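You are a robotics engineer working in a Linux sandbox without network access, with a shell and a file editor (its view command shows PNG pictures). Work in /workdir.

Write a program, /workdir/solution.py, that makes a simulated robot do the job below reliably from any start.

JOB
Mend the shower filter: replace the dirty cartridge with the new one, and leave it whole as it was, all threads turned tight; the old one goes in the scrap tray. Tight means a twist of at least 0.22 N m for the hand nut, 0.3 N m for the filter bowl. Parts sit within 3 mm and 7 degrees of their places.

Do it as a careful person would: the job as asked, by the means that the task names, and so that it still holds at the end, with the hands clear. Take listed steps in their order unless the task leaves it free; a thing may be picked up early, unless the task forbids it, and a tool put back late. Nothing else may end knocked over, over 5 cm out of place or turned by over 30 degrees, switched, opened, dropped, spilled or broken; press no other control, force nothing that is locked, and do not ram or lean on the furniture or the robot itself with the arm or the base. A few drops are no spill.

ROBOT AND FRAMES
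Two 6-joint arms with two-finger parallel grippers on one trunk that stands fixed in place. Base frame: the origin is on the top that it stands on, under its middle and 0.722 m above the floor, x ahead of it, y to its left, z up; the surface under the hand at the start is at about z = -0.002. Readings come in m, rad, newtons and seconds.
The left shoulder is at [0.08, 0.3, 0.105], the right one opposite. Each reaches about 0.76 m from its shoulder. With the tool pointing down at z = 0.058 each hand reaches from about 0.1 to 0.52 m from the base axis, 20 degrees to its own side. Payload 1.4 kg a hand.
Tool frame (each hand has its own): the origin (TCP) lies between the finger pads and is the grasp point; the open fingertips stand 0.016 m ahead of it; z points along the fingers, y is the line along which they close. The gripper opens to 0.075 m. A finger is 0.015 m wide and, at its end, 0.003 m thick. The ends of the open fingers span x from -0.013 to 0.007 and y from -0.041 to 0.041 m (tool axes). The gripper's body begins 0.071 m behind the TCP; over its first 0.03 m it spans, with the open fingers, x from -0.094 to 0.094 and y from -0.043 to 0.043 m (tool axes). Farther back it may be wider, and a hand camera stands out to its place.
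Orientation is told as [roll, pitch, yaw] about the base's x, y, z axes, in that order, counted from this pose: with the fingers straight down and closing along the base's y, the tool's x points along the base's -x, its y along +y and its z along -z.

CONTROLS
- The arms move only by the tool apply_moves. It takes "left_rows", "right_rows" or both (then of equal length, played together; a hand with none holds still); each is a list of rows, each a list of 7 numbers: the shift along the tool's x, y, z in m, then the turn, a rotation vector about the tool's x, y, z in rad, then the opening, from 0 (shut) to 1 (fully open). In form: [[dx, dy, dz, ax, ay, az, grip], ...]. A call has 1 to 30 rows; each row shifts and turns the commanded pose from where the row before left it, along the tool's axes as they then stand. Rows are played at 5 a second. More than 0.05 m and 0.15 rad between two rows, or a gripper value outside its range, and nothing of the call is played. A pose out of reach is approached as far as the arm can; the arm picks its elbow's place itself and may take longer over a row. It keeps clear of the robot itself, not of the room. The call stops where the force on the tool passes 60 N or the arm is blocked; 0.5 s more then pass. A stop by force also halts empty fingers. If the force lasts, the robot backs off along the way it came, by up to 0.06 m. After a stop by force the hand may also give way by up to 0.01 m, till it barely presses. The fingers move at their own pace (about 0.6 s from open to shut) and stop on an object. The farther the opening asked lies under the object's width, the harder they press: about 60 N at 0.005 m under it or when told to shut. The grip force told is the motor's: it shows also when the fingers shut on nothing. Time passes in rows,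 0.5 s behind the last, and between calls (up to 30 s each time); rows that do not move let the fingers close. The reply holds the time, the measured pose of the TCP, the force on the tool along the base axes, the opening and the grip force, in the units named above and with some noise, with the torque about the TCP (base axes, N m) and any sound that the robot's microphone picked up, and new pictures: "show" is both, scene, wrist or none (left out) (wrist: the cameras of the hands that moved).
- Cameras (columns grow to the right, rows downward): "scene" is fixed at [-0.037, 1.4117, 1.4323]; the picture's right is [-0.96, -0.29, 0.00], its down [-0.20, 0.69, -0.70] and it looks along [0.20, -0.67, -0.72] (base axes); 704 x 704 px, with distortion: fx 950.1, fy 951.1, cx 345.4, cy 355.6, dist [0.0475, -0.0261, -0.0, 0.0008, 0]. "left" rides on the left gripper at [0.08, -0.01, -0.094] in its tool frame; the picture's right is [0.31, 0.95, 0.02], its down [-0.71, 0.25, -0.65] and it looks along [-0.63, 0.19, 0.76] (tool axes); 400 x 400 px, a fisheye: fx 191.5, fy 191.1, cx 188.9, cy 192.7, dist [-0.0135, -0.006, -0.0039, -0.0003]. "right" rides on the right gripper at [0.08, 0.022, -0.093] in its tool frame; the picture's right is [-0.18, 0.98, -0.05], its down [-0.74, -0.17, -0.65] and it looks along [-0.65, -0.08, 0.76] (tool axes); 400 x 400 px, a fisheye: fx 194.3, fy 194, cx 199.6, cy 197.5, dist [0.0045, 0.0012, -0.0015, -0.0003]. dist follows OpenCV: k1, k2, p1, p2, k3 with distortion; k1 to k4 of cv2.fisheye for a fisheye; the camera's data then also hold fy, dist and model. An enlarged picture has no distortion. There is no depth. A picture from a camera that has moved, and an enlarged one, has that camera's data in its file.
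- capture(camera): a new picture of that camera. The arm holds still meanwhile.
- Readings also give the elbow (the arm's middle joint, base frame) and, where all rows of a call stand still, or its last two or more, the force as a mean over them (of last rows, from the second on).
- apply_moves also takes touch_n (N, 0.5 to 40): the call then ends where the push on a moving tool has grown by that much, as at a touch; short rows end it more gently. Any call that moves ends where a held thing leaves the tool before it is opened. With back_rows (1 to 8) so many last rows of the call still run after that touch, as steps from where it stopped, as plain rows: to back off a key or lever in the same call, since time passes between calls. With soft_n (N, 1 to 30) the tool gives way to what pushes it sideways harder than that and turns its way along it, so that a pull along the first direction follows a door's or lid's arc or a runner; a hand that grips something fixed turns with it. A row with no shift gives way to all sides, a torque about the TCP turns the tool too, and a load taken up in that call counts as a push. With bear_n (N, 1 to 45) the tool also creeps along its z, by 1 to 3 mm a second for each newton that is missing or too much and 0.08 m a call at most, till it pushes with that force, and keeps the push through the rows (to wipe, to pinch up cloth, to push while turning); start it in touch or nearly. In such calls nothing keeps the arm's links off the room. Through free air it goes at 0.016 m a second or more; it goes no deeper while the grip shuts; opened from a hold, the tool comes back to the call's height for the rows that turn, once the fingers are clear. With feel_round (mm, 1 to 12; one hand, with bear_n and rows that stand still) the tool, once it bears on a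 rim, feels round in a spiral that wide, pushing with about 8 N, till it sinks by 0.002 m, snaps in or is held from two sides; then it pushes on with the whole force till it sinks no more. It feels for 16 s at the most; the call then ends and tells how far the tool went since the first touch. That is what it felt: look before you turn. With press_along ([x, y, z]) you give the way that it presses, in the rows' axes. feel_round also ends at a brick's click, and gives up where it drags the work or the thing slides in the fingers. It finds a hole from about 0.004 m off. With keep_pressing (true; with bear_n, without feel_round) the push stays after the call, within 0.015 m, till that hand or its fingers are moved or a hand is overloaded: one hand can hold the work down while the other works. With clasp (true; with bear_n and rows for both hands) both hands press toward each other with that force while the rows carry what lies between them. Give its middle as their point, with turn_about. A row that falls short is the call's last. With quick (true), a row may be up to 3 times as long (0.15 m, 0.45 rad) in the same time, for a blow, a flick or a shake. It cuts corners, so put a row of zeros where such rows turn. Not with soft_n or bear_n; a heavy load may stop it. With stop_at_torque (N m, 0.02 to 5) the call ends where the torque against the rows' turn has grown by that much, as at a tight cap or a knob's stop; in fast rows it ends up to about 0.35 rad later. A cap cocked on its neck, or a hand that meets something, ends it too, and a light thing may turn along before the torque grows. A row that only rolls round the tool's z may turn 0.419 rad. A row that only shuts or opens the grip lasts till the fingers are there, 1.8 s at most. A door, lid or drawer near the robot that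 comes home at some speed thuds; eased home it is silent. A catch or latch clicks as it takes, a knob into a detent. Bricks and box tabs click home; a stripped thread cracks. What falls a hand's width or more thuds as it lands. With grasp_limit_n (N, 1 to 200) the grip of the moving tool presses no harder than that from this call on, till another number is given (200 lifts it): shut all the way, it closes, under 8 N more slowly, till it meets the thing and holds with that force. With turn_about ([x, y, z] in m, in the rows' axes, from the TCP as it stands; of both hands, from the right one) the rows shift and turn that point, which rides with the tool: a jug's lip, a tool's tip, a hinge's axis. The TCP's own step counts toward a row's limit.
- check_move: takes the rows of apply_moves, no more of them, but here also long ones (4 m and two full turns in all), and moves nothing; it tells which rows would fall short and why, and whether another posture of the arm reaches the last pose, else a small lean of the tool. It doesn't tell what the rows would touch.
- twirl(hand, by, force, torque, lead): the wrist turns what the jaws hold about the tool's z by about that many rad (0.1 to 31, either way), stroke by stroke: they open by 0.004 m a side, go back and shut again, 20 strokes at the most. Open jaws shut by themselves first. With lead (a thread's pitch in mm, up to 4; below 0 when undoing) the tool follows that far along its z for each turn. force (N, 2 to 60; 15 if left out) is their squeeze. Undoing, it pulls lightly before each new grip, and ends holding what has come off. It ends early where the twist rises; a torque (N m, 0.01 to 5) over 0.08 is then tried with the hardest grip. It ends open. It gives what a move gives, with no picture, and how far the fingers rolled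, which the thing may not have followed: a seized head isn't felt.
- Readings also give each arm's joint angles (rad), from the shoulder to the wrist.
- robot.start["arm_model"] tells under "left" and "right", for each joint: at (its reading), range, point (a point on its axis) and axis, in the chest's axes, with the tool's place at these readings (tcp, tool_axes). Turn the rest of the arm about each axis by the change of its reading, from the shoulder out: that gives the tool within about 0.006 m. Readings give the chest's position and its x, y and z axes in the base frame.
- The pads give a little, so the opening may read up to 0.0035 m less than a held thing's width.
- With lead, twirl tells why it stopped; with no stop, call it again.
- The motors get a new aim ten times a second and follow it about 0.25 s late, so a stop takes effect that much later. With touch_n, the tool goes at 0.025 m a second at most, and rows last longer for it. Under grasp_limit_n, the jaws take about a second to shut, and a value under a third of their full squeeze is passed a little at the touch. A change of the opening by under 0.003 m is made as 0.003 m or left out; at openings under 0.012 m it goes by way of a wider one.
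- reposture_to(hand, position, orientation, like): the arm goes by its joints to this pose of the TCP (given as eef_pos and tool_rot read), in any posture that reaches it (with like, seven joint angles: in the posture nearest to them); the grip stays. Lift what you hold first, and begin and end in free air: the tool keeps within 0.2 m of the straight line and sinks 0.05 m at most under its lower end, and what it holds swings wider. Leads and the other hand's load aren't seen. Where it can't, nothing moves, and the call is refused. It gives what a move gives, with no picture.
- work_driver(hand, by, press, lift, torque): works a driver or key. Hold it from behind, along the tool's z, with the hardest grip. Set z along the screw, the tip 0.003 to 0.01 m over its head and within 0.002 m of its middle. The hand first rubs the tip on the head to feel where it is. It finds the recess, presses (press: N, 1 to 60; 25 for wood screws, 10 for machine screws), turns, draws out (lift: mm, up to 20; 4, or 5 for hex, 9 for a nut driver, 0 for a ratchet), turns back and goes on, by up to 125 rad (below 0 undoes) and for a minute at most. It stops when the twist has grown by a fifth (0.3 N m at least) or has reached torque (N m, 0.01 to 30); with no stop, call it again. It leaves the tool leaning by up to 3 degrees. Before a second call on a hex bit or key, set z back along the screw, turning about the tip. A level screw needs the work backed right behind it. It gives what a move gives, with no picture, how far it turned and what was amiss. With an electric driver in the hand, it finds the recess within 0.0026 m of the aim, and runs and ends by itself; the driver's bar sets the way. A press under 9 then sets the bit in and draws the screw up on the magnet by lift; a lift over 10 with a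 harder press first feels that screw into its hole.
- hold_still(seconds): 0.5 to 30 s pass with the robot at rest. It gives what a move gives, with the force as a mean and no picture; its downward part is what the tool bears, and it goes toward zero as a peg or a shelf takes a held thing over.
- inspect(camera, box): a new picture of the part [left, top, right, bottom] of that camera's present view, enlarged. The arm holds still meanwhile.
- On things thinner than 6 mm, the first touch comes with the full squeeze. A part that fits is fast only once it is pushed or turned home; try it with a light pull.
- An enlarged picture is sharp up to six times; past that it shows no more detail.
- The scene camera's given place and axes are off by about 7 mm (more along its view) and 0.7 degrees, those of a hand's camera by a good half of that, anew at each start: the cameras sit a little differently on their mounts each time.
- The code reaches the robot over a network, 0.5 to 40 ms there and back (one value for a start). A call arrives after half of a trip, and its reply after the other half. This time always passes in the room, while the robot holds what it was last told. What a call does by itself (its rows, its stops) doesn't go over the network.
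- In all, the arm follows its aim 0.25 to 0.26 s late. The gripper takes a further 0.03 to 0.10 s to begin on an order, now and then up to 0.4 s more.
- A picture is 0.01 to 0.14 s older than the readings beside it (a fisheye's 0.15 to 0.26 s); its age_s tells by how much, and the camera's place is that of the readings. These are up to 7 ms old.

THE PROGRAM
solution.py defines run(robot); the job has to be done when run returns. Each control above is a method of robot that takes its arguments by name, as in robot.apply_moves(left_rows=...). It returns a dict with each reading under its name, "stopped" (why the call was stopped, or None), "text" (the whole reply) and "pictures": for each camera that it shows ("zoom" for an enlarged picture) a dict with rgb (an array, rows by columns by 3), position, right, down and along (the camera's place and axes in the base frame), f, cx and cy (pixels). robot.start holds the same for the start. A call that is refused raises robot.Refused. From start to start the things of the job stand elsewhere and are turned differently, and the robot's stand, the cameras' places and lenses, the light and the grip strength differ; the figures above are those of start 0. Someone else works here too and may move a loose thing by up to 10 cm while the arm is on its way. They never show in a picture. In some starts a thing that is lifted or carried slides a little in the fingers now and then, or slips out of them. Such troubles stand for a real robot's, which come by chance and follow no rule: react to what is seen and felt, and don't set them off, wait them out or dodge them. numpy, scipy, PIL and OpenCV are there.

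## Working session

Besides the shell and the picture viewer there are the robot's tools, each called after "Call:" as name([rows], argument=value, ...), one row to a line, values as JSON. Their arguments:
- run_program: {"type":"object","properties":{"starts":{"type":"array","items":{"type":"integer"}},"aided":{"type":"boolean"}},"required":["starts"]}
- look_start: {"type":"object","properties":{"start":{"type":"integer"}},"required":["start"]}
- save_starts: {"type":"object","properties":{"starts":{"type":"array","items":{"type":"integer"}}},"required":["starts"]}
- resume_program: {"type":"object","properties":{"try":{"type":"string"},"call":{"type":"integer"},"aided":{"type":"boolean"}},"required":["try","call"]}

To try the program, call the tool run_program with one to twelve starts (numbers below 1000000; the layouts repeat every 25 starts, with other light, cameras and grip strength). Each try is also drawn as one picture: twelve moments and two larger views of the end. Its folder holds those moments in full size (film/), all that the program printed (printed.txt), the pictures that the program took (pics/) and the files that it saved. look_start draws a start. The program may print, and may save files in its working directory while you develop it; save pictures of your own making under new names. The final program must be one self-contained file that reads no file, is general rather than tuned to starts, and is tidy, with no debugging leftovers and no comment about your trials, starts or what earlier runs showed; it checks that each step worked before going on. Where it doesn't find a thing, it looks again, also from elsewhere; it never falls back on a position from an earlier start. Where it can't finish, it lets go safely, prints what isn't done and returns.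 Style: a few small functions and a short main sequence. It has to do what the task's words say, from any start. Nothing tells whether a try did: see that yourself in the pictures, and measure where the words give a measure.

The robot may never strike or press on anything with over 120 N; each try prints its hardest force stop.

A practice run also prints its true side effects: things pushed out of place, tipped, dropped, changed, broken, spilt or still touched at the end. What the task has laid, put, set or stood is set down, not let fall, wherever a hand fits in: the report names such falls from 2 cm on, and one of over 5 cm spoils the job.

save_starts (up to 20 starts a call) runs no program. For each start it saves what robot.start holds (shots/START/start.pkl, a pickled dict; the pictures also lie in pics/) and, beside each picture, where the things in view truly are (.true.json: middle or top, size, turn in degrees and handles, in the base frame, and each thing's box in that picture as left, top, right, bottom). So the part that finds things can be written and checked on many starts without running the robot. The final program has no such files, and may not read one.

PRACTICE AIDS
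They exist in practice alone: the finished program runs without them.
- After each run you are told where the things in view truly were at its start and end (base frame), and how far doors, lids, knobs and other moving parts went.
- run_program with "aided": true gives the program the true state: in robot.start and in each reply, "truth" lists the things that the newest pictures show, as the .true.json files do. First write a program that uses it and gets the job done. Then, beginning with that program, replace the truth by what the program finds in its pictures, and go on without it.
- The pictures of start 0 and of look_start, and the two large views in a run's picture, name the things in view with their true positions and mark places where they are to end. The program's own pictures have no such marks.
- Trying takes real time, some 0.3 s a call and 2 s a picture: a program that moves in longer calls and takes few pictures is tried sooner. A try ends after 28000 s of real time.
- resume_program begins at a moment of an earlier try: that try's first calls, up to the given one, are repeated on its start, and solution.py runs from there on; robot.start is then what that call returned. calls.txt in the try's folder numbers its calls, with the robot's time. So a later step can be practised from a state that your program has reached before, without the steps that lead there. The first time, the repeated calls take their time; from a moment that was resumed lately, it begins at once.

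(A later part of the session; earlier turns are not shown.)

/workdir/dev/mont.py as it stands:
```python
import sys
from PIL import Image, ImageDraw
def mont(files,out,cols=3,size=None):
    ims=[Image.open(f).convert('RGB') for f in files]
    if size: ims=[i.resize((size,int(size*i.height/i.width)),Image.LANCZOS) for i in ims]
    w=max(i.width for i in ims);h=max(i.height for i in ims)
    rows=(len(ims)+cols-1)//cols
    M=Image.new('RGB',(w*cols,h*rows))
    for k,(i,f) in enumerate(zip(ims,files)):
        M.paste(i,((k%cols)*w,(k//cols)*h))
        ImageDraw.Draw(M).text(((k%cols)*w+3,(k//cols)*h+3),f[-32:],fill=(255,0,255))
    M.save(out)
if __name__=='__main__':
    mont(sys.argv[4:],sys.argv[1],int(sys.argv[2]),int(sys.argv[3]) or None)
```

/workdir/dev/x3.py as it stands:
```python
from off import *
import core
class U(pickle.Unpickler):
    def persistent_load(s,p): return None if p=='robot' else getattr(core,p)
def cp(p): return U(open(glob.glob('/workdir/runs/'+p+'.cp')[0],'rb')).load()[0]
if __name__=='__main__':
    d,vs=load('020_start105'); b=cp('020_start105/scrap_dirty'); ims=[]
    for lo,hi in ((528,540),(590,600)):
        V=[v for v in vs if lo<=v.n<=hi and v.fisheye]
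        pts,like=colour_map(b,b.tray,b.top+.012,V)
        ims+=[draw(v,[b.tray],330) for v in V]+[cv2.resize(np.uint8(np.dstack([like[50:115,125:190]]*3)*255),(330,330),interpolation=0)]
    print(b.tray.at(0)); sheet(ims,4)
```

Call:
run_program(starts=[508,500,509,512,513,519])

```text
start 508: the program ran to its end; ended at 2029 s after 1357 calls; force stops 0; side effects: none; picture: runs/041_start508/film.png
truly, at the start (base frame, m): new cartridge middle [0.243, -0.299, 0.02], turned -102.0 degrees; spacer disc middle [0.346, 0.126, 0.074], turned -104.0 degrees; carbon block middle [0.346, 0.126, 0.093], turned -104.0 degrees; hand nut middle [0.346, 0.126, 0.114], turned -104.0 degrees; filter bowl middle [0.346, 0.126, 0.092], turned 97.0 degrees; dirty cartridge middle [0.346, 0.126, 0.052], turned -104.0 degrees; scrap tray top [0.411, -0.014, 0.006], turned 174.0 degrees; folded yellow t-shirt middle [0.516, -0.359, 0.026], turned 78.0 degrees; folded red t-shirt middle [0.507, -0.349, 0.005], turned 75.0 degrees; linen tray middle [0.51, -0.355, -0.004], turned 76.0 degrees; filter head middle [0.346, 0.126, 0.06], turned -104.0 degrees; filter leaflet middle [0.654, 0.346, 0.123], turned -104.0 degrees; blue dish middle [0.414, -0.524, -0.001], turned 72.0 degrees; teal t-shirt middle [0.551, -0.1, 0.023], its own corners (two of the hem, then the upper outer ends) [[0.628, -0.109, -0.008], [0.566, -0.112, -0.008], [0.55, -0.006, -0.008], [0.597, -0.183, -0.008]], the middle of its top edge [0.482, -0.046, -0.003], 20% lying open; service board middle [0.328, 0.052, 0.0], turned -104.0 degrees; scrap tray middle [0.411, -0.014, 0.013], turned 174.0 degrees
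truly, at the end (base frame, m): new cartridge middle [0.345, 0.126, 0.052], turned -144.0 degrees; spacer disc middle [0.345, 0.126, 0.074], turned -125.0 degrees; carbon block middle [0.345, 0.126, 0.093], turned -90.0 degrees; filter bowl middle [0.345, 0.126, 0.091], turned -39.0 degrees; dirty cartridge middle [0.413, -0.016, 0.024], turned -142.0 degrees; scrap tray top [0.41, -0.014, 0.006], turned 174.0 degrees; blue dish middle [0.414, -0.524, -0.001], turned 72.0 degrees; folded yellow t-shirt middle [0.516, -0.359, 0.026], turned 78.0 degrees; folded red t-shirt middle [0.507, -0.349, 0.005], turned 75.0 degrees; linen tray middle [0.51, -0.355, -0.004], turned 76.0 degrees
The filter is mended and the dirty cartridge is in the scrap tray.

start 500: the program ran to its end; ended at 2017 s after 1326 calls; force stops 0; side effects: none; picture: runs/041_start500/film.png
truly, at the start (base frame, m): new cartridge middle [0.193, -0.261, 0.017], turned -13.0 degrees; spacer disc middle [0.325, 0.222, 0.08], turned -101.0 degrees; carbon block middle [0.325, 0.223, 0.099], turned -101.0 degrees; hand nut middle [0.326, 0.222, 0.119], turned -101.0 degrees; filter bowl middle [0.326, 0.222, 0.098], turned 97.0 degrees; dirty cartridge middle [0.325, 0.223, 0.058], turned -101.0 degrees; scrap tray top [0.337, 0.015, 0.013], turned 38.0 degrees; filter head middle [0.326, 0.222, 0.066], turned -101.0 degrees; folded yellow t-shirt middle [0.521, -0.239, 0.034], turned 81.0 degrees; blue dish middle [0.43, -0.41, 0.006], turned 72.0 degrees; folded red t-shirt middle [0.512, -0.23, 0.013], turned 78.0 degrees; linen tray middle [0.515, -0.235, 0.004], turned 79.0 degrees; cedar block middle [0.527, 0.19, 0.009], turned 69.0 degrees; service board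 middle [0.311, 0.15, 0.007], turned -101.0 degrees; filter leaflet middle [0.617, 0.476, 0.13], turned -105.0 degrees; scrap tray middle [0.337, 0.015, 0.019], turned 38.0 degrees
truly, at the end (base frame, m): new cartridge middle [0.325, 0.224, 0.058], turned -78.0 degrees; spacer disc middle [0.325, 0.224, 0.08], turned -149.0 degrees; carbon block middle [0.325, 0.223, 0.099], turned 22.0 degrees; hand nut middle [0.325, 0.223, 0.119], turned -115.0 degrees; filter bowl middle [0.325, 0.223, 0.097], turned -76.0 degrees; dirty cartridge middle [0.336, 0.015, 0.03], turned -132.0 degrees; scrap tray top [0.337, 0.015, 0.013], turned 38.0 degrees; blue dish middle [0.43, -0.41, 0.006], turned 72.0 degrees; filter head middle [0.325, 0.223, 0.066], turned -102.0 degrees
Trying again, as the new cartridge does not stand where it was put.
The filter is mended and the dirty cartridge is in the scrap tray.

start 509: the program ran to its end; ended at 2051 s after 1339 calls; force stops 0; side effects: none; picture: runs/041_start509/film.png
truly, at the start (base frame, m): new cartridge middle [0.229, -0.203, 0.024], turned -70.0 degrees; spacer disc middle [0.4, 0.242, 0.083], turned -59.0 degrees; carbon block middle [0.402, 0.242, 0.102], turned -56.0 degrees; hand nut middle [0.403, 0.241, 0.124], turned -126.0 degrees; filter bowl middle [0.401, 0.242, 0.101], turned 105.0 degrees; dirty cartridge middle [0.397, 0.242, 0.061], turned -57.0 degrees; scrap tray top [0.367, 0.059, 0.01], turned -3.0 degrees; filter head middle [0.397, 0.242, 0.068], turned -38.0 degrees; blue dish middle [0.437, -0.388, 0.004], turned 88.0 degrees; folded yellow t-shirt middle [0.539, -0.231, 0.031], turned 83.0 degrees; folded red t-shirt middle [0.529, -0.222, 0.01], turned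 81.0 degrees; linen tray middle [0.532, -0.227, 0.001], turned 82.0 degrees; service board middle [0.31, 0.144, 0.004], turned -98.0 degrees; cedar block middle [0.515, 0.235, 0.006], turned 102.0 degrees; scrap tray middle [0.367, 0.059, 0.017], turned -3.0 degrees; filter leaflet middle [0.613, 0.482, 0.128], turned -96.0 degrees
truly, at the end (base frame, m): new cartridge middle [0.406, 0.244, 0.06], turned 54.0 degrees; spacer disc middle [0.407, 0.244, 0.082], turned -91.0 degrees; carbon block middle [0.409, 0.244, 0.101], turned -9.0 degrees; hand nut middle [0.412, 0.243, 0.122], turned 81.0 degrees; filter bowl middle [0.41, 0.244, 0.099], turned 68.0 degrees; dirty cartridge middle [0.365, 0.061, 0.028], turned -49.0 degrees; scrap tray top [0.366, 0.06, 0.01], turned -3.0 degrees; blue dish middle [0.437, -0.388, 0.004], turned 88.0 degrees; filter head middle [0.407, 0.244, 0.067], turned -37.0 degrees
truly, parts that move: brown carton left wall turns from 90 (shut) to 0 (open) degrees: 2 at the start, 2 to 2 on the way, 2 at the end; brown carton left bottom flap turns from 90 (shut) to 0 (open) degrees: 0 at the start, 0 to 0 on the way, 0 at the end
The filter is mended and the dirty cartridge is in the scrap tray.

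start 512: the program ran to its end; ended at 1848 s after 1235 calls; force stops 0; side effects: none; picture: runs/041_start512/film.png
truly, at the start (base frame, m): new cartridge middle [0.304, -0.242, 0.024], turned 19.0 degrees; spacer disc middle [0.338, 0.207, 0.081], turned -97.0 degrees; carbon block middle [0.338, 0.207, 0.101], turned -97.0 degrees; hand nut middle [0.338, 0.207, 0.123], turned 57.0 degrees; filter bowl middle [0.338, 0.207, 0.099], turned -97.0 degrees; dirty cartridge middle [0.338, 0.207, 0.057], turned -97.0 degrees; scrap tray top [0.386, 0.019, 0.009], turned 83.0 degrees; filter head middle [0.338, 0.207, 0.065], turned -97.0 degrees; folded yellow t-shirt middle [0.563, -0.258, 0.029], turned 84.0 degrees; folded red t-shirt middle [0.553, -0.25, 0.008], turned 82.0 degrees; linen tray middle [0.557, -0.255, -0.001], turned 83.0 degrees; service board middle [0.328, 0.128, 0.002], turned -97.0 degrees; blue dish middle [0.517, -0.436, 0.002], turned 91.0 degrees; filter leaflet middle [0.619, 0.464, 0.126], turned -97.0 degrees; cedar block middle [0.639, 0.194, 0.011], turned -59.0 degrees; scrap tray middle [0.386, 0.019, 0.017], turned 83.0 degrees
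truly, at the end (base frame, m): new cartridge middle [0.338, 0.206, 0.057], turned 102.0 degrees; spacer disc middle [0.338, 0.206, 0.081], turned -128.0 degrees; carbon block middle [0.338, 0.207, 0.101], turned -90.0 degrees; filter bowl middle [0.338, 0.207, 0.099], turned -15.0 degrees; dirty cartridge middle [0.384, 0.018, 0.028], turned -121.0 degrees; scrap tray top [0.385, 0.019, 0.009], turned 83.0 degrees; filter head middle [0.338, 0.207, 0.065], turned -98.0 degrees; blue dish middle [0.517, -0.436, 0.002], turned 91.0 degrees
truly, parts that move: brown carton left bottom flap turns from 90 (shut) to 0 (open) degrees: 0 at the start, 0 to 0 on the way, 0 at the end; brown carton front bottom flap turns from 90 (shut) to 0 (open) degrees: 0 at the start, 0 to 0 on the way, 0 at the end; brown carton back bottom flap turns from 90 (shut) to 0 (open) degrees: 0 at the start, 0 to 0 on the way, 0 at the end
The filter is mended and the dirty cartridge is in the scrap tray.

start 513: the program ran to its end; ended at 1820 s after 1181 calls; force stops 0; side effects: none; picture: runs/041_start513/film.png
truly, at the start (base frame, m): new cartridge middle [0.299, -0.003, 0.025], turned -15.0 degrees; spacer disc middle [0.363, 0.274, 0.081], turned -100.0 degrees; carbon block middle [0.363, 0.274, 0.1], turned -100.0 degrees; hand nut middle [0.363, 0.274, 0.124], turned -43.0 degrees; filter bowl middle [0.363, 0.274, 0.099], turned -10.0 degrees; dirty cartridge middle [0.363, 0.274, 0.058], turned -100.0 degrees; scrap tray top [0.391, 0.125, 0.011], turned -83.0 degrees; blue dish middle [0.492, -0.365, 0.004], turned 80.0 degrees; folded red t-shirt middle [0.549, -0.19, 0.016], turned 79.0 degrees; folded yellow t-shirt middle [0.571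, -0.194, 0.04], turned 83.0 degrees; linen tray middle [0.554, -0.198, 0.001], turned 80.0 degrees; filter head middle [0.363, 0.274, 0.066], turned -100.0 degrees; teal t-shirt middle [0.58, 0.059, 0.027], its own corners (two of the hem, then the upper outer ends) [[0.658, 0.054, -0.004], [0.596, 0.048, -0.004], [0.574, 0.152, -0.004], [0.631, -0.022, -0.004]], the middle of its top edge [0.509, 0.108, 0.001], 20% lying open; service board middle [0.349, 0.198, 0.004], turned -100.0 degrees; scrap tray middle [0.391, 0.125, 0.017], turned -83.0 degrees
truly, at the end (base frame, m): new cartridge middle [0.363, 0.274, 0.058], turned 29.0 degrees; spacer disc middle [0.363, 0.274, 0.081], turned -118.0 degrees; carbon block middle [0.363, 0.274, 0.1], turned -102.0 degrees; hand nut middle [0.363, 0.274, 0.122], turned -127.0 degrees; filter bowl middle [0.363, 0.274, 0.098], turned -175.0 degrees; dirty cartridge middle [0.391, 0.124, 0.029], turned -123.0 degrees; scrap tray top [0.391, 0.125, 0.011], turned -83.0 degrees; filter head middle [0.363, 0.274, 0.066], turned -102.0 degrees; blue dish middle [0.492, -0.365, 0.004], turned 80.0 degrees; service board middle [0.349, 0.198, 0.004], turned -100.0 degrees
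The filter is mended and the dirty cartridge is in the scrap tray.

start 519: the program ran to its end; ended at 2107 s after 1394 calls; force stops 0; side effects: none; picture: runs/041_start519/film.png
truly, at the start (base frame, m): new cartridge middle [0.238, -0.158, 0.03], turned 60.0 degrees; spacer disc middle [0.273, 0.208, 0.086], turned -91.0 degrees; carbon block middle [0.273, 0.207, 0.106], turned -90.0 degrees; filter bowl middle [0.273, 0.208, 0.105], turned 98.0 degrees; dirty cartridge middle [0.273, 0.208, 0.063], turned -91.0 degrees; scrap tray top [0.312, 0.061, 0.015], turned 103.0 degrees; filter head middle [0.273, 0.208, 0.071], turned -91.0 degrees; folded yellow t-shirt middle [0.547, -0.23, 0.035], turned 90.0 degrees; folded red t-shirt middle [0.536, -0.222, 0.014], turned 88.0 degrees; linen tray middle [0.54, -0.226, 0.005], turned 89.0 degrees; cedar block middle [0.558, 0.212, 0.01], turned 86.0 degrees; filter leaflet middle [0.514, 0.493, 0.132], turned -89.0 degrees; blue dish middle [0.561, -0.412, 0.009], turned 90.0 degrees; service board middle [0.272, 0.13, 0.008], turned -91.0 degrees; scrap tray middle [0.312, 0.061, 0.022], turned 103.0 degrees; teal t-shirt middle [0.523, 0.031, 0.031], its own corners (two of the hem, then the upper outer ends) [[0.601, 0.04, 0.001], [0.541, 0.024, 0.001], [0.501, 0.123, 0.0], [0.587, -0.039, 0.0]], the middle of its top edge [0.444, 0.068, 0.005], 20% lying open
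truly, at the end (base frame, m): new cartridge middle [0.272, 0.209, 0.063], turned 125.0 degrees; spacer disc middle [0.273, 0.208, 0.086], turned -110.0 degrees; carbon block middle [0.273, 0.209, 0.106], turned -104.0 degrees; hand nut middle [0.273, 0.209, 0.128], turned 102.0 degrees; filter bowl middle [0.273, 0.209, 0.104], turned 5.0 degrees; dirty cartridge middle [0.31, 0.063, 0.034], turned -65.0 degrees; scrap tray top [0.312, 0.061, 0.015], turned 103.0 degrees; filter leaflet middle [0.514, 0.493, 0.132], turned -89.0 degrees; filter head middle [0.273, 0.209, 0.071], turned -92.0 degrees
Trying again, as the fingers missed the hand nut.
The filter is mended and the dirty cartridge is in the scrap tray.
```

```bash
cd /workdir; cat dev/pat.sh; cat dev/pc.py; ls runs/041_start500 runs/041_start500/film; dev/pat.sh runs/041_start500 1,60 | tail -45
```

```text
awk '{printf "%s", ($4=="inspect")?"[" $1 "]":($4=="capture")?"{}":($4=="reposture_to")?"r":"."} END{print ""}' /workdir/runs/$1/calls.txt | sed 's/\(\.{}\)\{8,\}/SURVEY/g' | fold -w 240 | sed -n "$2p"
# pc.py RUNDIR cols size call... : montage of the pictures of these calls of a final run
import sys,glob,json,os,subprocess
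d='/workdir/runs/'+sys.argv[1]
calls=[int(l.split()[0]) for l in open(d+'/calls.txt') if l.split()[-1] in('capture','inspect')]
pics=sorted((f for f in glob.glob(d+'/pics/*.png') if not os.path.basename(f).startswith('000_')),key=lambda f:int(os.path.basename(f).split('_')[0]))
print(len(calls),len(pics)); M=dict(zip(calls,pics)); fs=[M[int(c)] for c in sys.argv[4:]]
for c,f in zip(sys.argv[4:],fs): print(c,os.path.basename(f),json.load(open(f[:-3]+'json')).get('position'))
subprocess.run(['python3','/workdir/dev/mont.py','/tmp/m.png',*sys.argv[2:4],*fs])
runs/041_start500:
calls.txt
film
film.png
pics
printed.txt
solution.py

runs/041_start500/film:
00_0s.png
01_58s.png
02_121s.png
03_187s.png
04_303s.png
05_464s.png
06_721s.png
07_941s.png
08_1163s.png
09_1363s.png
10_1686s.png
11_2017s.pngawk: fatal: cannot open file `/workdir/runs/runs/041_start500/calls.txt' for reading: No such file or directory
```

View /workdir/runs/041_start500/film.png

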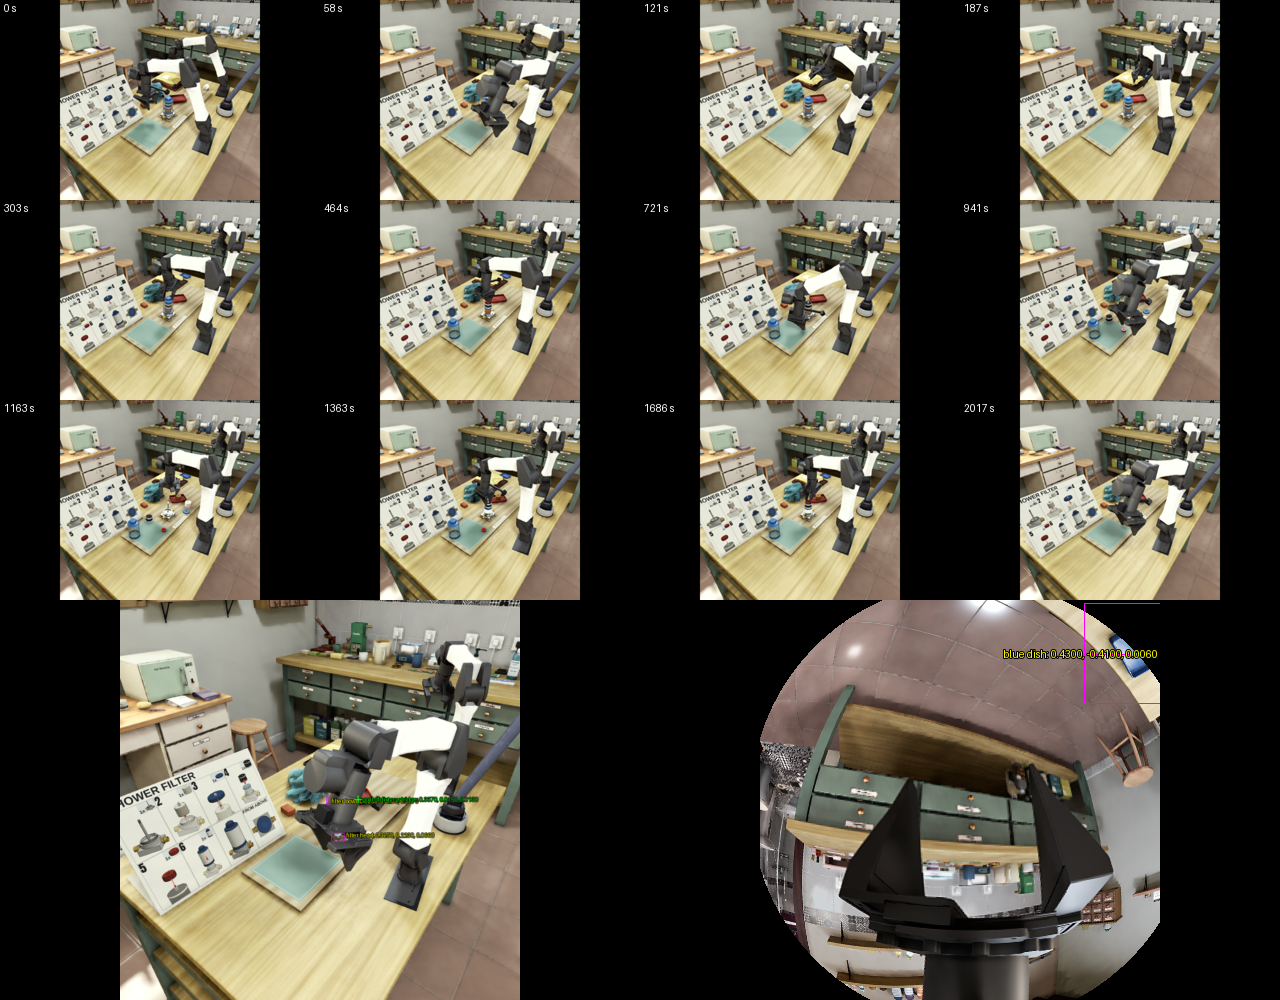

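```bash
cd /workdir; dev/pat.sh 041_start500 5,8; echo; dev/pat.sh 041_start519 2,12
```

```text
628].r[631].r[634].r[637].r[640].....[646].r[649].r[652]...................[672]...r[677].r[680].r[683]..rSURVEY...rSURVEY.r[765].r[768].r[771].r[774].r[777].r[780].r[783].r[786].r[789].r[792]......[799].r[802].r[805].........[815].........
...r[829].r[832].r[835].r[838].r[841].r[844].r[847].r[850].r[853].r[856]......[863].r[866].r[869]........[878]............r[892].r[895].r[898].r[901].r[904].r[907].r[910].r[913].r[916].r[919]....[924].r[927].r[930]..........[941]...........
..r[956].r[959].r[962].r[965].r[968].r[971].r[974].r[977].r[980].r[983].....[989].r[992].r[995]..........[1006]......[1013].[1015].......[1023].[1025].......[1033].[1035]........[1044].[1046]........[1055].[1057].....[1063].[1065].....[1071
].[1073]........[1082].[1084].....[1090].[1092].......[1100].[1102].......[1110].[1112].......[1120].[1122]......[1129].[1131]......[1138].[1140]......[1147].[1149]........................r[1175].r[1178].r[1181].r[1184].r[1187].r[1190].r[11

97].[199].........[209].[211].........[221].[223].........[233].[235].......[243].r[246].r[249].......................[273].r[276].r[279].r[282].[284].[286]..........[297].[299]......[306].[308].....[314].[316]........[325].[327]........[33
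6].[338]...........[350].[352]...........[364].[366]...........[378].[380]..........[391].[393].........[403].[405]...........[417].[419]...........[431].[433]...........[445].[447]..........[458].r[461].r[464]......................[487].r[
490].r[493].r[496].r[499]....[504].r[507].r[510]....................[531].r[534].r[537].r[540].r[543].r[546].r[549].r[552].....[558].r[561].r[564]......................[587].r[590].r[593].r[596].r[599].r[602].r[605].r[608]...[612].r{}.r{}.r
{}.r[624].r[627]....................[648].r{}.r{}.r{}...r[662].r[665].r[668].r[671].r[674].r[677].r[680]...[684].r[687].r[690].....................[712]...r[717].r[720].r[723].r[726].r[729].r[732].r[735].r[738].r[741].r[744]......[751].r[75
4].r[757]......[764]............r[778].r[781].r[784].r[787].r[790].r[793].r[796].r[799].r[802].r[805].....[811].r[814].r[817].....[823].............r[838].r[841].r[844].r[847].r[850].r[853].r[856].r[859].r[862].r[865].....[871].r[874].r[877
]....[882]............r[896].r[899].r[902].r[905].r[908].r[911].r[914].r[917].r[920].r[923]......r[931].r[934].r[937]..rSURVEY...rSURVEY..r[1020].r[1023].r[1026].r[1029].r[1032].r[1035]..r[1039]......[1046]..r[1050].r[1053].........[1063]..
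....[1070].[1072]........[1081].[1083].....[1089].[1091].......[1099].[1101]........[1110].[1112]........[1121].[1123]........[1132].[1134].......[1142].[1144]........[1153].[1155].....[1161].[1163]........[1172].[1174]........[1183].[1185]
.......[1193].[1195]........[1204].[1206].....[1212].[1214]......[1221].[1223]........................r[1249].r[1252].r[1255].r[1258].r[1261].r[1264].r[1267].r[1270].r[1273].r[1276]....[1281].r[1284].r[1287].......[1295]......[1302].[1304].
....[1310].[1312].....[1318].[1320].....[1326].[1328]......[1335].[1337].....[1343].[1345].....[1351].[1353]......[1360].[1362].......................r[1387].r[1390].r[1393].
```

```bash
cd /workdir; python3 dev/pc.py 041_start500 6 200 640 646 649 652 672 677 680 683 765 768 771 774 | tail -12; cp /tmp/m.png /tmp/m0.png; python3 dev/pc.py 041_start519 6 200 905 908 911 923 931 934 937 1020 1023 1026 1039 1046 | tail -12
```

```text
640 691_zoom.png [0.1654, -0.2666, 0.2065]
646 697_zoom.png [0.1766, -0.2627, 0.1723]
649 700_zoom.png [0.1222, -0.0772, 0.1372]
652 703_zoom.png [0.122, -0.0781, 0.137]
672 723_zoom.png [0.1238, -0.077, 0.101]
677 729_zoom.png [0.1182, 0.0018, 0.2377]
680 732_zoom.png [0.2193, 0.1149, 0.1817]
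683 735_zoom.png [0.1446, 0.0819, 0.1818]
765 819_zoom.png [0.1538, 0.034, 0.1765]
768 822_zoom.png [0.232, 0.1652, 0.1786]
771 825_zoom.png [0.1641, 0.1186, 0.1782]
774 828_zoom.png [0.1549, 0.0351, 0.177]
905 961_zoom.png [0.2386, 0.2456, 0.2611]
908 965_zoom.png [0.1939, 0.3906, 0.183]
911 968_zoom.png [0.1811, 0.3068, 0.1818]
923 980_zoom.png [0.158, 0.3757, 0.2291]
931 988_zoom.png [0.2395, 0.2445, 0.1798]
934 991_zoom.png [0.194, 0.3913, 0.1832]
937 994_zoom.png [0.18, 0.3067, 0.1817]
1020 1079_zoom.png [0.234, 0.276, 0.2195]
1023 1082_zoom.png [0.1603, 0.4117, 0.1835]
1026 1085_zoom.png [0.1635, 0.3258, 0.1814]
1039 1098_zoom.png [0.2716, 0.3011, 0.2486]
1046 1106_zoom.png [0.289, 0.3076, 0.1487]
```

View /tmp/m0.png

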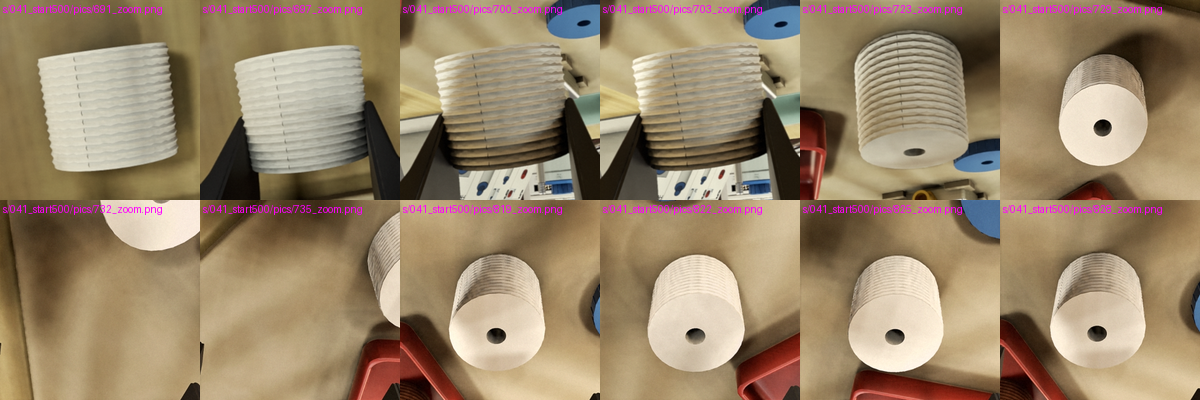

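View /tmp/m.png

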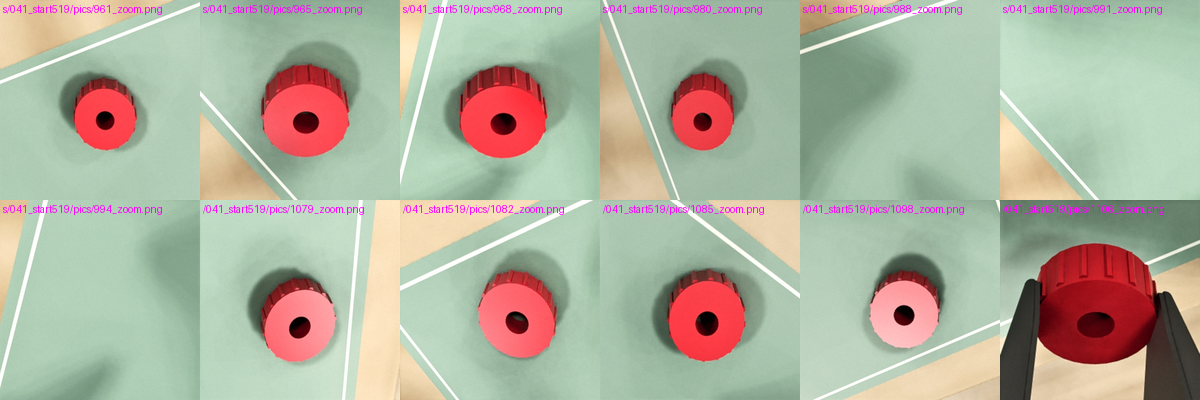

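Call:
run_program(starts=[522,523,505,514,503,516])

```text
start 522: the program ran to its end; ended at 1895 s after 1236 calls; force stops 0; side effects: none; picture: runs/042_start522/film.png
truly, at the start (base frame, m): 
truly, at the end (base frame, m): new cartridge middle [0.281, 0.181, 0.054], turned -167.0 degrees; spacer disc middle [0.281, 0.182, 0.076], turned -43.0 degrees; carbon block middle [0.281, 0.181, 0.095], turned -34.0 degrees; hand nut middle [0.281, 0.181, 0.116], turned -107.0 degrees; filter bowl middle [0.281, 0.181, 0.093], turned -119.0 degrees; dirty cartridge middle [0.353, 0.052, 0.026], turned -56.0 degrees; scrap tray top [0.355, 0.05, 0.008], turned -175.0 degrees; filter leaflet middle [0.513, 0.465, 0.125], turned -89.0 degrees; filter head middle [0.281, 0.181, 0.061], turned -91.0 degrees; blue dish middle [0.508, -0.425, 0.001], turned 87.0 degrees
The filter is mended and the dirty cartridge is in the scrap tray.

start 523: the program ran to its end; ended at 1777 s after 1147 calls; force stops 0; side effects: none; picture: runs/042_start523/film.png
truly, at the start (base frame, m): new cartridge middle [0.231, -0.227, 0.02], turned 29.0 degrees; spacer disc middle [0.31, 0.214, 0.074], turned -101.0 degrees; carbon block middle [0.31, 0.214, 0.093], turned -101.0 degrees; filter bowl middle [0.31, 0.214, 0.092], turned 135.0 degrees; dirty cartridge middle [0.31, 0.214, 0.052], turned -101.0 degrees; scrap tray top [0.341, 0.031, 0.006], turned -160.0 degrees; folded yellow t-shirt middle [0.505, -0.256, 0.027], turned 81.0 degrees; filter head middle [0.31, 0.214, 0.059], turned -100.0 degrees; folded red t-shirt middle [0.496, -0.247, 0.006], turned 79.0 degrees; linen tray middle [0.499, -0.252, -0.003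], turned 80.0 degrees; blue dish middle [0.418, -0.42, 0.0], turned 77.0 degrees; service board middle [0.295, 0.141, 0.0], turned -100.0 degrees; cedar block middle [0.566, 0.187, 0.008], turned -88.0 degrees; filter leaflet middle [0.591, 0.456, 0.124], turned -101.0 degrees; scrap tray middle [0.341, 0.031, 0.014], turned -160.0 degrees; teal t-shirt middle [0.523, 0.005, 0.023], its own corners (two of the hem, then the upper outer ends) [[0.601, 0.001, -0.008], [0.539, -0.005, -0.008], [0.516, 0.099, -0.008], [0.574, -0.075, -0.008]], the middle of its top edge [0.451, 0.054, -0.003], 20% lying open
truly, at the end (base frame, m): new cartridge middle [0.308, 0.215, 0.052], turned -164.0 degrees; spacer disc middle [0.308, 0.216, 0.074], turned -173.0 degrees; carbon block middle [0.308, 0.216, 0.093], turned -98.0 degrees; filter bowl middle [0.308, 0.216, 0.091], turned 10.0 degrees; dirty cartridge middle [0.338, 0.033, 0.024], turned -127.0 degrees; scrap tray top [0.34, 0.031, 0.006], turned -160.0 degrees; blue dish middle [0.418, -0.42, 0.0], turned 77.0 degrees; filter head middle [0.308, 0.216, 0.059], turned -102.0 degrees; filter leaflet middle [0.591, 0.456, 0.124], turned -101.0 degrees
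The filter is mended and the dirty cartridge is in the scrap tray.

start 505: the program ran to its end; ended at 1876 s after 1260 calls; force stops 0; side effects: none; picture: runs/042_start505/film.png
truly, at the start (base frame, m): new cartridge middle [0.144, -0.114, 0.019], turned 77.0 degrees; spacer disc middle [0.36, 0.169, 0.085], turned -101.0 degrees; carbon block middle [0.36, 0.169, 0.105], turned -101.0 degrees; hand nut middle [0.36, 0.169, 0.128], turned 52.0 degrees; filter bowl middle [0.36, 0.169, 0.105], turned -105.0 degrees; dirty cartridge middle [0.36, 0.169, 0.062], turned -101.0 degrees; scrap tray top [0.4, -0.001, 0.015], turned -98.0 degrees; filter head middle [0.36, 0.169, 0.07], turned -101.0 degrees; folded yellow t-shirt middle [0.551, -0.31, 0.035], turned 80.0 degrees; folded red t-shirt middle [0.542, -0.301, 0.014], turned 77.0 degrees; linen tray middle [0.545, -0.306, 0.005], turned 79.0 degrees; cedar block middle [0.544, 0.158, 0.022], turned 82.0 degrees; blue dish middle [0.482, -0.471, 0.008], turned 79.0 degrees; service board middle [0.345, 0.093, 0.008], turned -101.0 degrees; filter leaflet middle [0.666, 0.398, 0.131], turned -102.0 degrees; scrap tray middle [0.4, -0.001, 0.022], turned -98.0 degrees
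truly, at the end (base frame, m): new cartridge middle [0.36, 0.169, 0.062], turned -18.0 degrees; spacer disc middle [0.359, 0.17, 0.085], turned -99.0 degrees; carbon block middle [0.359, 0.17, 0.105], turned -88.0 degrees; hand nut middle [0.359, 0.169, 0.126], turned -24.0 degrees; filter bowl middle [0.359, 0.169, 0.103], turned -84.0 degrees; dirty cartridge middle [0.4, -0.004, 0.033], turned -120.0 degrees; scrap tray top [0.399, -0.001, 0.015], turned -98.0 degrees; blue dish middle [0.482, -0.471, 0.008], turned 79.0 degrees
truly, parts that move: brown carton left wall turns from 90 (shut) to 0 (open) degrees: 2 at the start, 2 to 2 on the way, 2 at the end; brown carton back wall turns from 90 (shut) to 0 (open) degrees: 178 at the start, 178 to 178 on the way, 178 at the end; brown carton back bottom flap turns from 90 (shut) to 0 (open) degrees: 0 at the start, 0 to 0 on the way, 0 at the end
The filter is mended and the dirty cartridge is in the scrap tray.

start 514: the program ran to its end; ended at 2454 s after 1590 calls; force stops 0; side effects: none; picture: runs/042_start514/film.png
truly, at the start (base frame, m): new cartridge middle [0.23, -0.23, 0.017], turned -175.0 degrees; spacer disc middle [0.299, 0.267, 0.083], turned -95.0 degrees; carbon block middle [0.299, 0.268, 0.102], turned -95.0 degrees; hand nut middle [0.3, 0.27, 0.124], turned 16.0 degrees; filter bowl middle [0.299, 0.268, 0.1], turned -34.0 degrees; dirty cartridge middle [0.299, 0.265, 0.061], turned -94.0 degrees; scrap tray top [0.291, 0.049, 0.013], turned -115.0 degrees; filter head middle [0.299, 0.265, 0.068], turned -93.0 degrees; blue dish middle [0.5, -0.366, 0.006], turned 87.0 degrees; service board middle [0.296, 0.186, 0.006], turned -93.0 degrees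; cedar block middle [0.553, 0.239, 0.008], turned 46.0 degrees; folded yellow t-shirt middle [0.56, -0.191, 0.033], turned 87.0 degrees; folded red t-shirt middle [0.55, -0.183, 0.012], turned 84.0 degrees; linen tray middle [0.553, -0.187, 0.003], turned 85.0 degrees; teal t-shirt middle [0.553, 0.07, 0.029], its own corners (two of the hem, then the upper outer ends) [[0.631, 0.074, -0.001], [0.57, 0.061, -0.001], [0.537, 0.163, -0.002], [0.612, -0.005, -0.002]], the middle of its top edge [0.477, 0.112, 0.003], 20% lying open; scrap tray middle [0.291, 0.049, 0.02], turned -115.0 degrees
truly, at the end (base frame, m): new cartridge middle [0.3, 0.261, 0.058], turned 122.0 degrees; spacer disc middle [0.299, 0.26, 0.08], turned -16.0 degrees; carbon block middle [0.299, 0.261, 0.099], turned -92.0 degrees; hand nut middle [0.3, 0.261, 0.119], turned 68.0 degrees; filter bowl middle [0.3, 0.261, 0.097], turned -53.0 degrees; dirty cartridge middle [0.284, 0.052, 0.03], turned -133.0 degrees; scrap tray top [0.291, 0.049, 0.013], turned -115.0 degrees; filter head middle [0.3, 0.261, 0.065], turned -94.0 degrees; blue dish middle [0.5, -0.366, 0.006], turned 87.0 degrees; filter leaflet middle [0.58, 0.53, 0.13], turned -95.0 degrees; service board middle [0.296, 0.186, 0.006], turned -93.0 degrees
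truly, parts that move: brown carton left wall turns from 90 (shut) to 0 (open) degrees: 2 at the start, 2 to 2 on the way, 2 at the end; brown carton left bottom flap turns from 90 (shut) to 0 (open) degrees: 0 at the start, 0 to 0 on the way, 0 at the end
Trying again, as the fingers missed the spacer disc.
Trying again, as the spacer disc does not go on.
The filter is mended and the dirty cartridge is in the scrap tray.

start 503: the program ran to its end; ended at 3125 s after 1638 calls; force stops 0; side effects: none; picture: runs/042_start503/film.png
truly, at the start (base frame, m): new cartridge middle [0.341, -0.523, 0.021], turned -95.0 degrees; spacer disc middle [0.277, -0.136, 0.078], turned -81.0 degrees; carbon block middle [0.277, -0.136, 0.099], turned -81.0 degrees; hand nut middle [0.277, -0.136, 0.12], turned -81.0 degrees; filter bowl middle [0.277, -0.136, 0.096], turned -81.0 degrees; dirty cartridge middle [0.277, -0.136, 0.055], turned -81.0 degrees; scrap tray top [0.354, -0.35, 0.006], turned -64.0 degrees; scrap tray middle [0.354, -0.35, 0.013], turned -64.0 degrees; service board middle [0.29, -0.214, 0.0], turned -81.0 degrees; teal t-shirt middle [0.554, -0.268, 0.023], its own corners (two of the hem, then the upper outer ends) [[0.629, -0.246, -0.008], [0.573, -0.273, -0.008], [0.517, -0.182, -0.008], [0.629, -0.327, -0.008]], the middle of its top edge [0.47, -0.245, -0.003], 20% lying open; filter leaflet middle [0.483, 0.182, 0.123], turned -82.0 degrees; filter head middle [0.277, -0.136, 0.063], turned -81.0 degrees; cedar block middle [0.575, -0.072, 0.001], turned 142.0 degrees; folded red t-shirt middle [0.607, -0.511, 0.014], turned 99.0 degrees; folded yellow t-shirt middle [0.633, -0.516, 0.041], turned 101.0 degrees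; linen tray middle [0.615, -0.519, -0.003], turned 99.0 degrees
truly, at the end (base frame, m): new cartridge middle [0.277, -0.136, 0.055], turned -24.0 degrees; spacer disc middle [0.277, -0.137, 0.078], turned -38.0 degrees; carbon block middle [0.277, -0.137, 0.099], turned -167.0 degrees; hand nut middle [0.183, -0.033, 0.008], turned -134.0 degrees; filter bowl middle [0.267, 0.089, 0.063], turned 127.0 degrees; dirty cartridge middle [0.353, -0.35, 0.025], turned -127.0 degrees; scrap tray top [0.354, -0.35, 0.006], turned -64.0 degrees; scrap tray middle [0.354, -0.35, 0.013], turned -64.0 degrees; service board middle [0.29, -0.214, 0.0], turned -81.0 degrees
Trying again, as the right arm did not get to where it was sent.
Trying again, as the carbon block is not to be seen.
Trying again, as the carbon block is not to be seen.
Trying again, as the carbon block is not to be seen.
The job is not finished: the carbon block could not be put where it belongs. Still to do: install the carbon block, install the hand nut, install the filter bowl, put back the filter.

start 516: the program ran to its end; ended at 1844 s after 1225 calls; force stops 0; side effects: none; picture: runs/042_start516/film.png
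truly, at the start (base frame, m): new cartridge middle [0.205, -0.382, 0.024], turned -18.0 degrees; spacer disc middle [0.317, 0.031, 0.077], turned -101.0 degrees; carbon block middle [0.317, 0.031, 0.096], turned -101.0 degrees; filter bowl middle [0.317, 0.031, 0.094], turned -6.0 degrees; dirty cartridge middle [0.317, 0.031, 0.055], turned -101.0 degrees; scrap tray top [0.259, -0.272, 0.01], turned -120.0 degrees; scrap tray middle [0.259, -0.272, 0.017], turned -120.0 degrees; teal t-shirt middle [0.534, -0.182, 0.027], its own corners (two of the hem, then the upper outer ends) [[0.612, -0.188, -0.003], [0.55, -0.193, -0.004], [0.528, -0.089, -0.004], [0.584, -0.263, -0.004]], the middle of its top edge [0.462, -0.132, 0.001], 20% lying open; folded yellow t-shirt middle [0.512, -0.443, 0.032], turned 80.0 degrees; folded red t-shirt middle [0.503, -0.434, 0.01], turned 78.0 degrees; linen tray middle [0.506, -0.439, 0.001], turned 79.0 degrees; filter leaflet middle [0.624, 0.271, 0.128], turned -97.0 degrees; filter head middle [0.317, 0.031, 0.063], turned -101.0 degrees; service board middle [0.304, -0.042, 0.004], turned -101.0 degrees; cedar block middle [0.531, 0.012, 0.006], turned 74.0 degrees; blue dish middle [0.464, -0.611, 0.003], turned 79.0 degrees
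truly, at the end (base frame, m): new cartridge middle [0.318, 0.031, 0.055], turned 3.0 degrees; spacer disc middle [0.318, 0.031, 0.077], turned -102.0 degrees; carbon block middle [0.317, 0.03, 0.096], turned -112.0 degrees; filter bowl middle [0.317, 0.031, 0.094], turned -111.0 degrees; dirty cartridge middle [0.256, -0.273, 0.028], turned -57.0 degrees; scrap tray top [0.258, -0.272, 0.01], turned -120.0 degrees; scrap tray middle [0.258, -0.272, 0.017], turned -120.0 degrees; blue dish middle [0.464, -0.611, 0.003], turned 79.0 degrees; folded yellow t-shirt middle [0.512, -0.443, 0.032], turned 80.0 degrees; folded red t-shirt middle [0.503, -0.434, 0.01], turned 78.0 degrees; linen tray middle [0.506, -0.439, 0.001], turned 79.0 degrees
The filter is mended and the dirty cartridge is in the scrap tray.
```

```bash
cd /workdir; dev/pat.sh 042_start503 5,12; python3 - <<'EOF'
L=[l.split() for l in open('/workdir/runs/042_start503/calls.txt')]
print(L[800:803])
EOF
```

```text
].r[624].r[627].r[630]......[637].r[640].r[643]........[652]............r[666].r[669].r[672].r[675].r[678].r[681].r[684].r[687].r[690].r[693]......[700].r[703].r[706]........[715]............r[729].r[732].r[735].r[738].r[741].r[744].r[747].
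r[750].r[753].r[756]...[760].r[763].r[766].......[774]............r[788].r[791].r[794].rSURVEY...rSURVEY....r[878].r[881].r[884]..r[888].r[891].r[894].r[897].r[900].r[903]..r[907].r[910].r[913].r[916].r[919].r[922]..r[926].r[929].r[932].rSU
RVEY...rSURVEY.r[1013].r[1016].r[1019]...r[1024].r[1027].r[1030].r[1033].r[1036].r[1039].r[1042].r[1045].r[1048]..r[1052].r[1055].r[1058].r[1061].r[1064].r[1067].r[1070].r[1073].r[1076].rSURVEY...rSURVEY....r[1160].r[1163].r[1166].r[1169].r
[1172].r[1175]..r[1179].r[1182].r[1185]..r[1189].r[1192].r[1195]..r[1199].r[1202].r[1205]...r[1210].r[1213].r[1216].rSURVEY...rSURVEY....r[1300].r[1303].r[1306]..r[1310].r[1313].r[1316].r[1319].r[1322].r[1325]..r[1329].r[1332].r[1335].r[133
8].r[1341].r[1344]..r[1348].r[1351].r[1354].r[1357].r[1360].r[1363].rSURVEY...rSURVEY....r[1447].r[1450].r[1453]..r[1457].r[1460].r[1463]..r[1467].r[1470].r[1473].r[1476].r[1479].r[1482].r[1485].r[1488].r[1491].r[1494].r[1497].r[1500].rSURV
EY...rSURVEY....r[1584].r[1587].r[1590].r[1593].r[1596].r[1599]..r[1603].r[1606].r[1609]..r[1613].r[1616].r[1619].r[1622].r[1625].r[1628].r[1631].r[1634].r[1637].
[['801', '1151.9', 's', 'apply_moves'], ['802', '1151.9', 's', 'capture'], ['803', '1154.5', 's', 'apply_moves']]
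```

View /workdir/runs/042_start503/film.png

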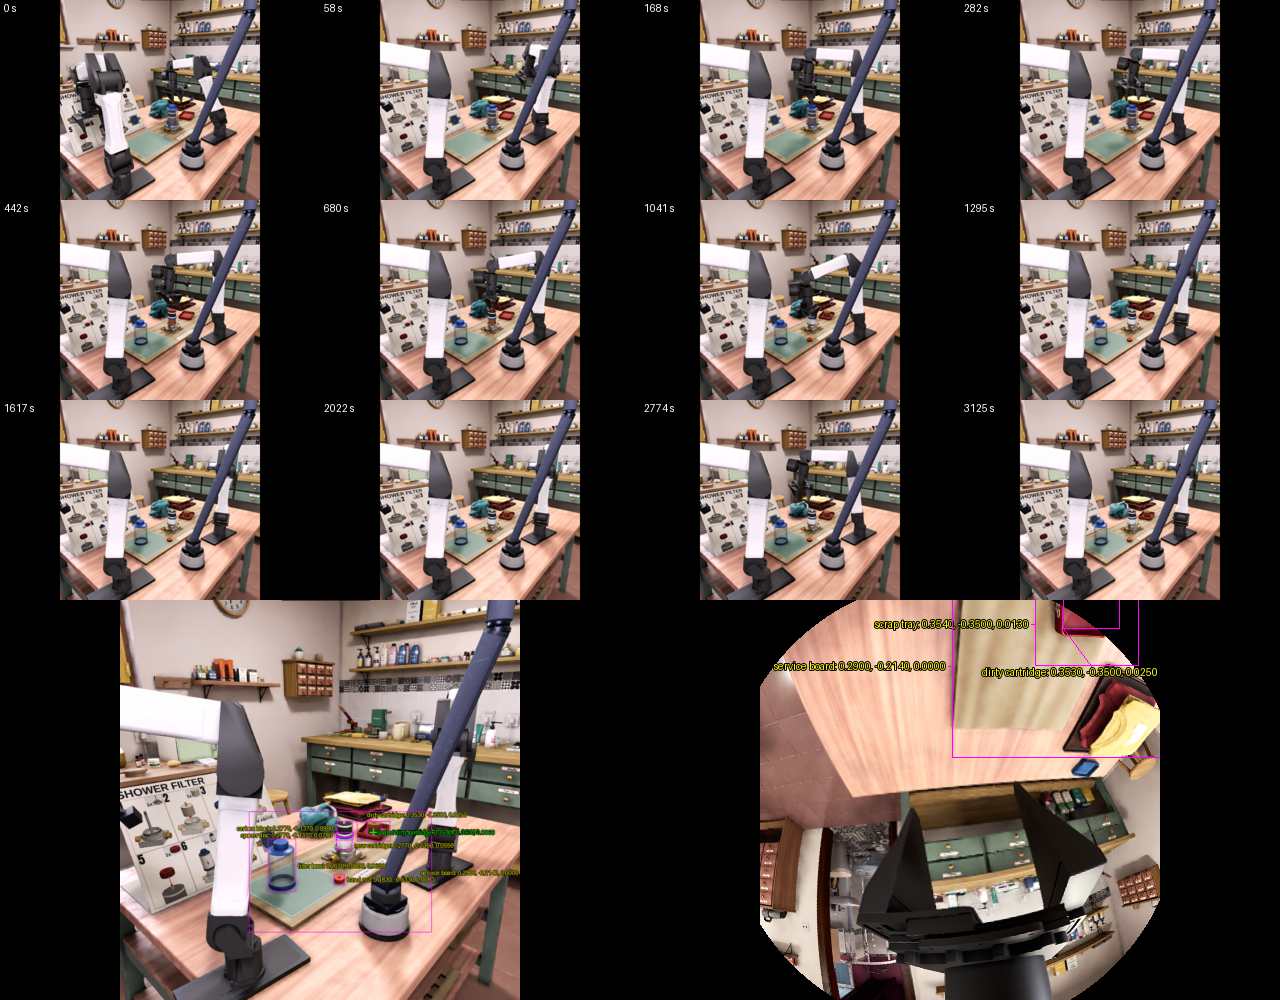

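```bash
cd /workdir; cat dev/x25.py; python3 dev/pc.py 042_start503 5 250 738 741 744 760 774 788 791 794 878 881 | tail -10
```

```text
from x20 import *
from x3 import cp
d,dv=load('040_start408'); st=d['log'][0][2]; ref=cp('040_start408/looked')
def rebuild(run='039_start408'):
    P=pics(run); b=Bench(FR(st)); V=[]
    for i,(n,f) in enumerate(P[:44]):
        old=dv[i]; a=b.arms[old.side=='left']; v=View(pic(f)); v.motors=a.joints_for(v.pose@inv(a.mount),old.motors); v.slack=old.slack; v.opening=.075; v.side=old.side; V.append(v)
    for a in b.arms: a.views=[v for v in V[:38] if v.side==a.side]
    return b,V
if __name__=='__main__':
    b,V=rebuild()
    for a in b.arms: find_mount(a)
    print(calibrate(b.arms))
    for a,r in zip(b.arms,ref.arms): print(a.side,(gap(a.mount,r.mount)*1e3).round(1)); print((a.errors*1e3).round(0)); print((r.errors*1e3).round(0))
    a=b.arms[1]
    for v in V[38:]: v.tool=a.true_pose(v.motors,v.slack); v.pose=v.tool@a.camera_mount()
    p=likely_places(b,b.filter,.138)[0]; best=b.filter.placed(at_height(p,.082)); print(p)
    for views,shift in ((V[38:41],.008),(V[41:],.003)):
        trials=[replace(best,pose=best.pose@frame(axes=turn(UP*y))) for y in np.arange(-.8,.8,.16)]
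        sh,best=best_fit(trials,views,shift,(.05,.05,.08),.02); print(sh,best.at(.5),best.tilt,best.scale)
    sheet([draw(v,[best],400) for v in V[41:]],3)
738 790_zoom.png [0.3107, -0.3068, 0.2602]
741 793_zoom.png [0.3041, -0.1599, 0.1779]
744 796_zoom.png [0.2718, -0.2344, 0.1762]
760 813_zoom.png [0.3678, -0.3348, 0.1487]
774 827_zoom.png [0.1839, -0.1818, 0.2295]
788 841_zoom.png [0.2552, -0.2243, 0.2786]
791 844_zoom.png [0.1852, -0.097, 0.2715]
794 847_zoom.png [0.1889, -0.1768, 0.271]
878 933_zoom.png [0.2615, -0.312, 0.1981]
881 936_zoom.png [0.2511, -0.1667, 0.1942]
```

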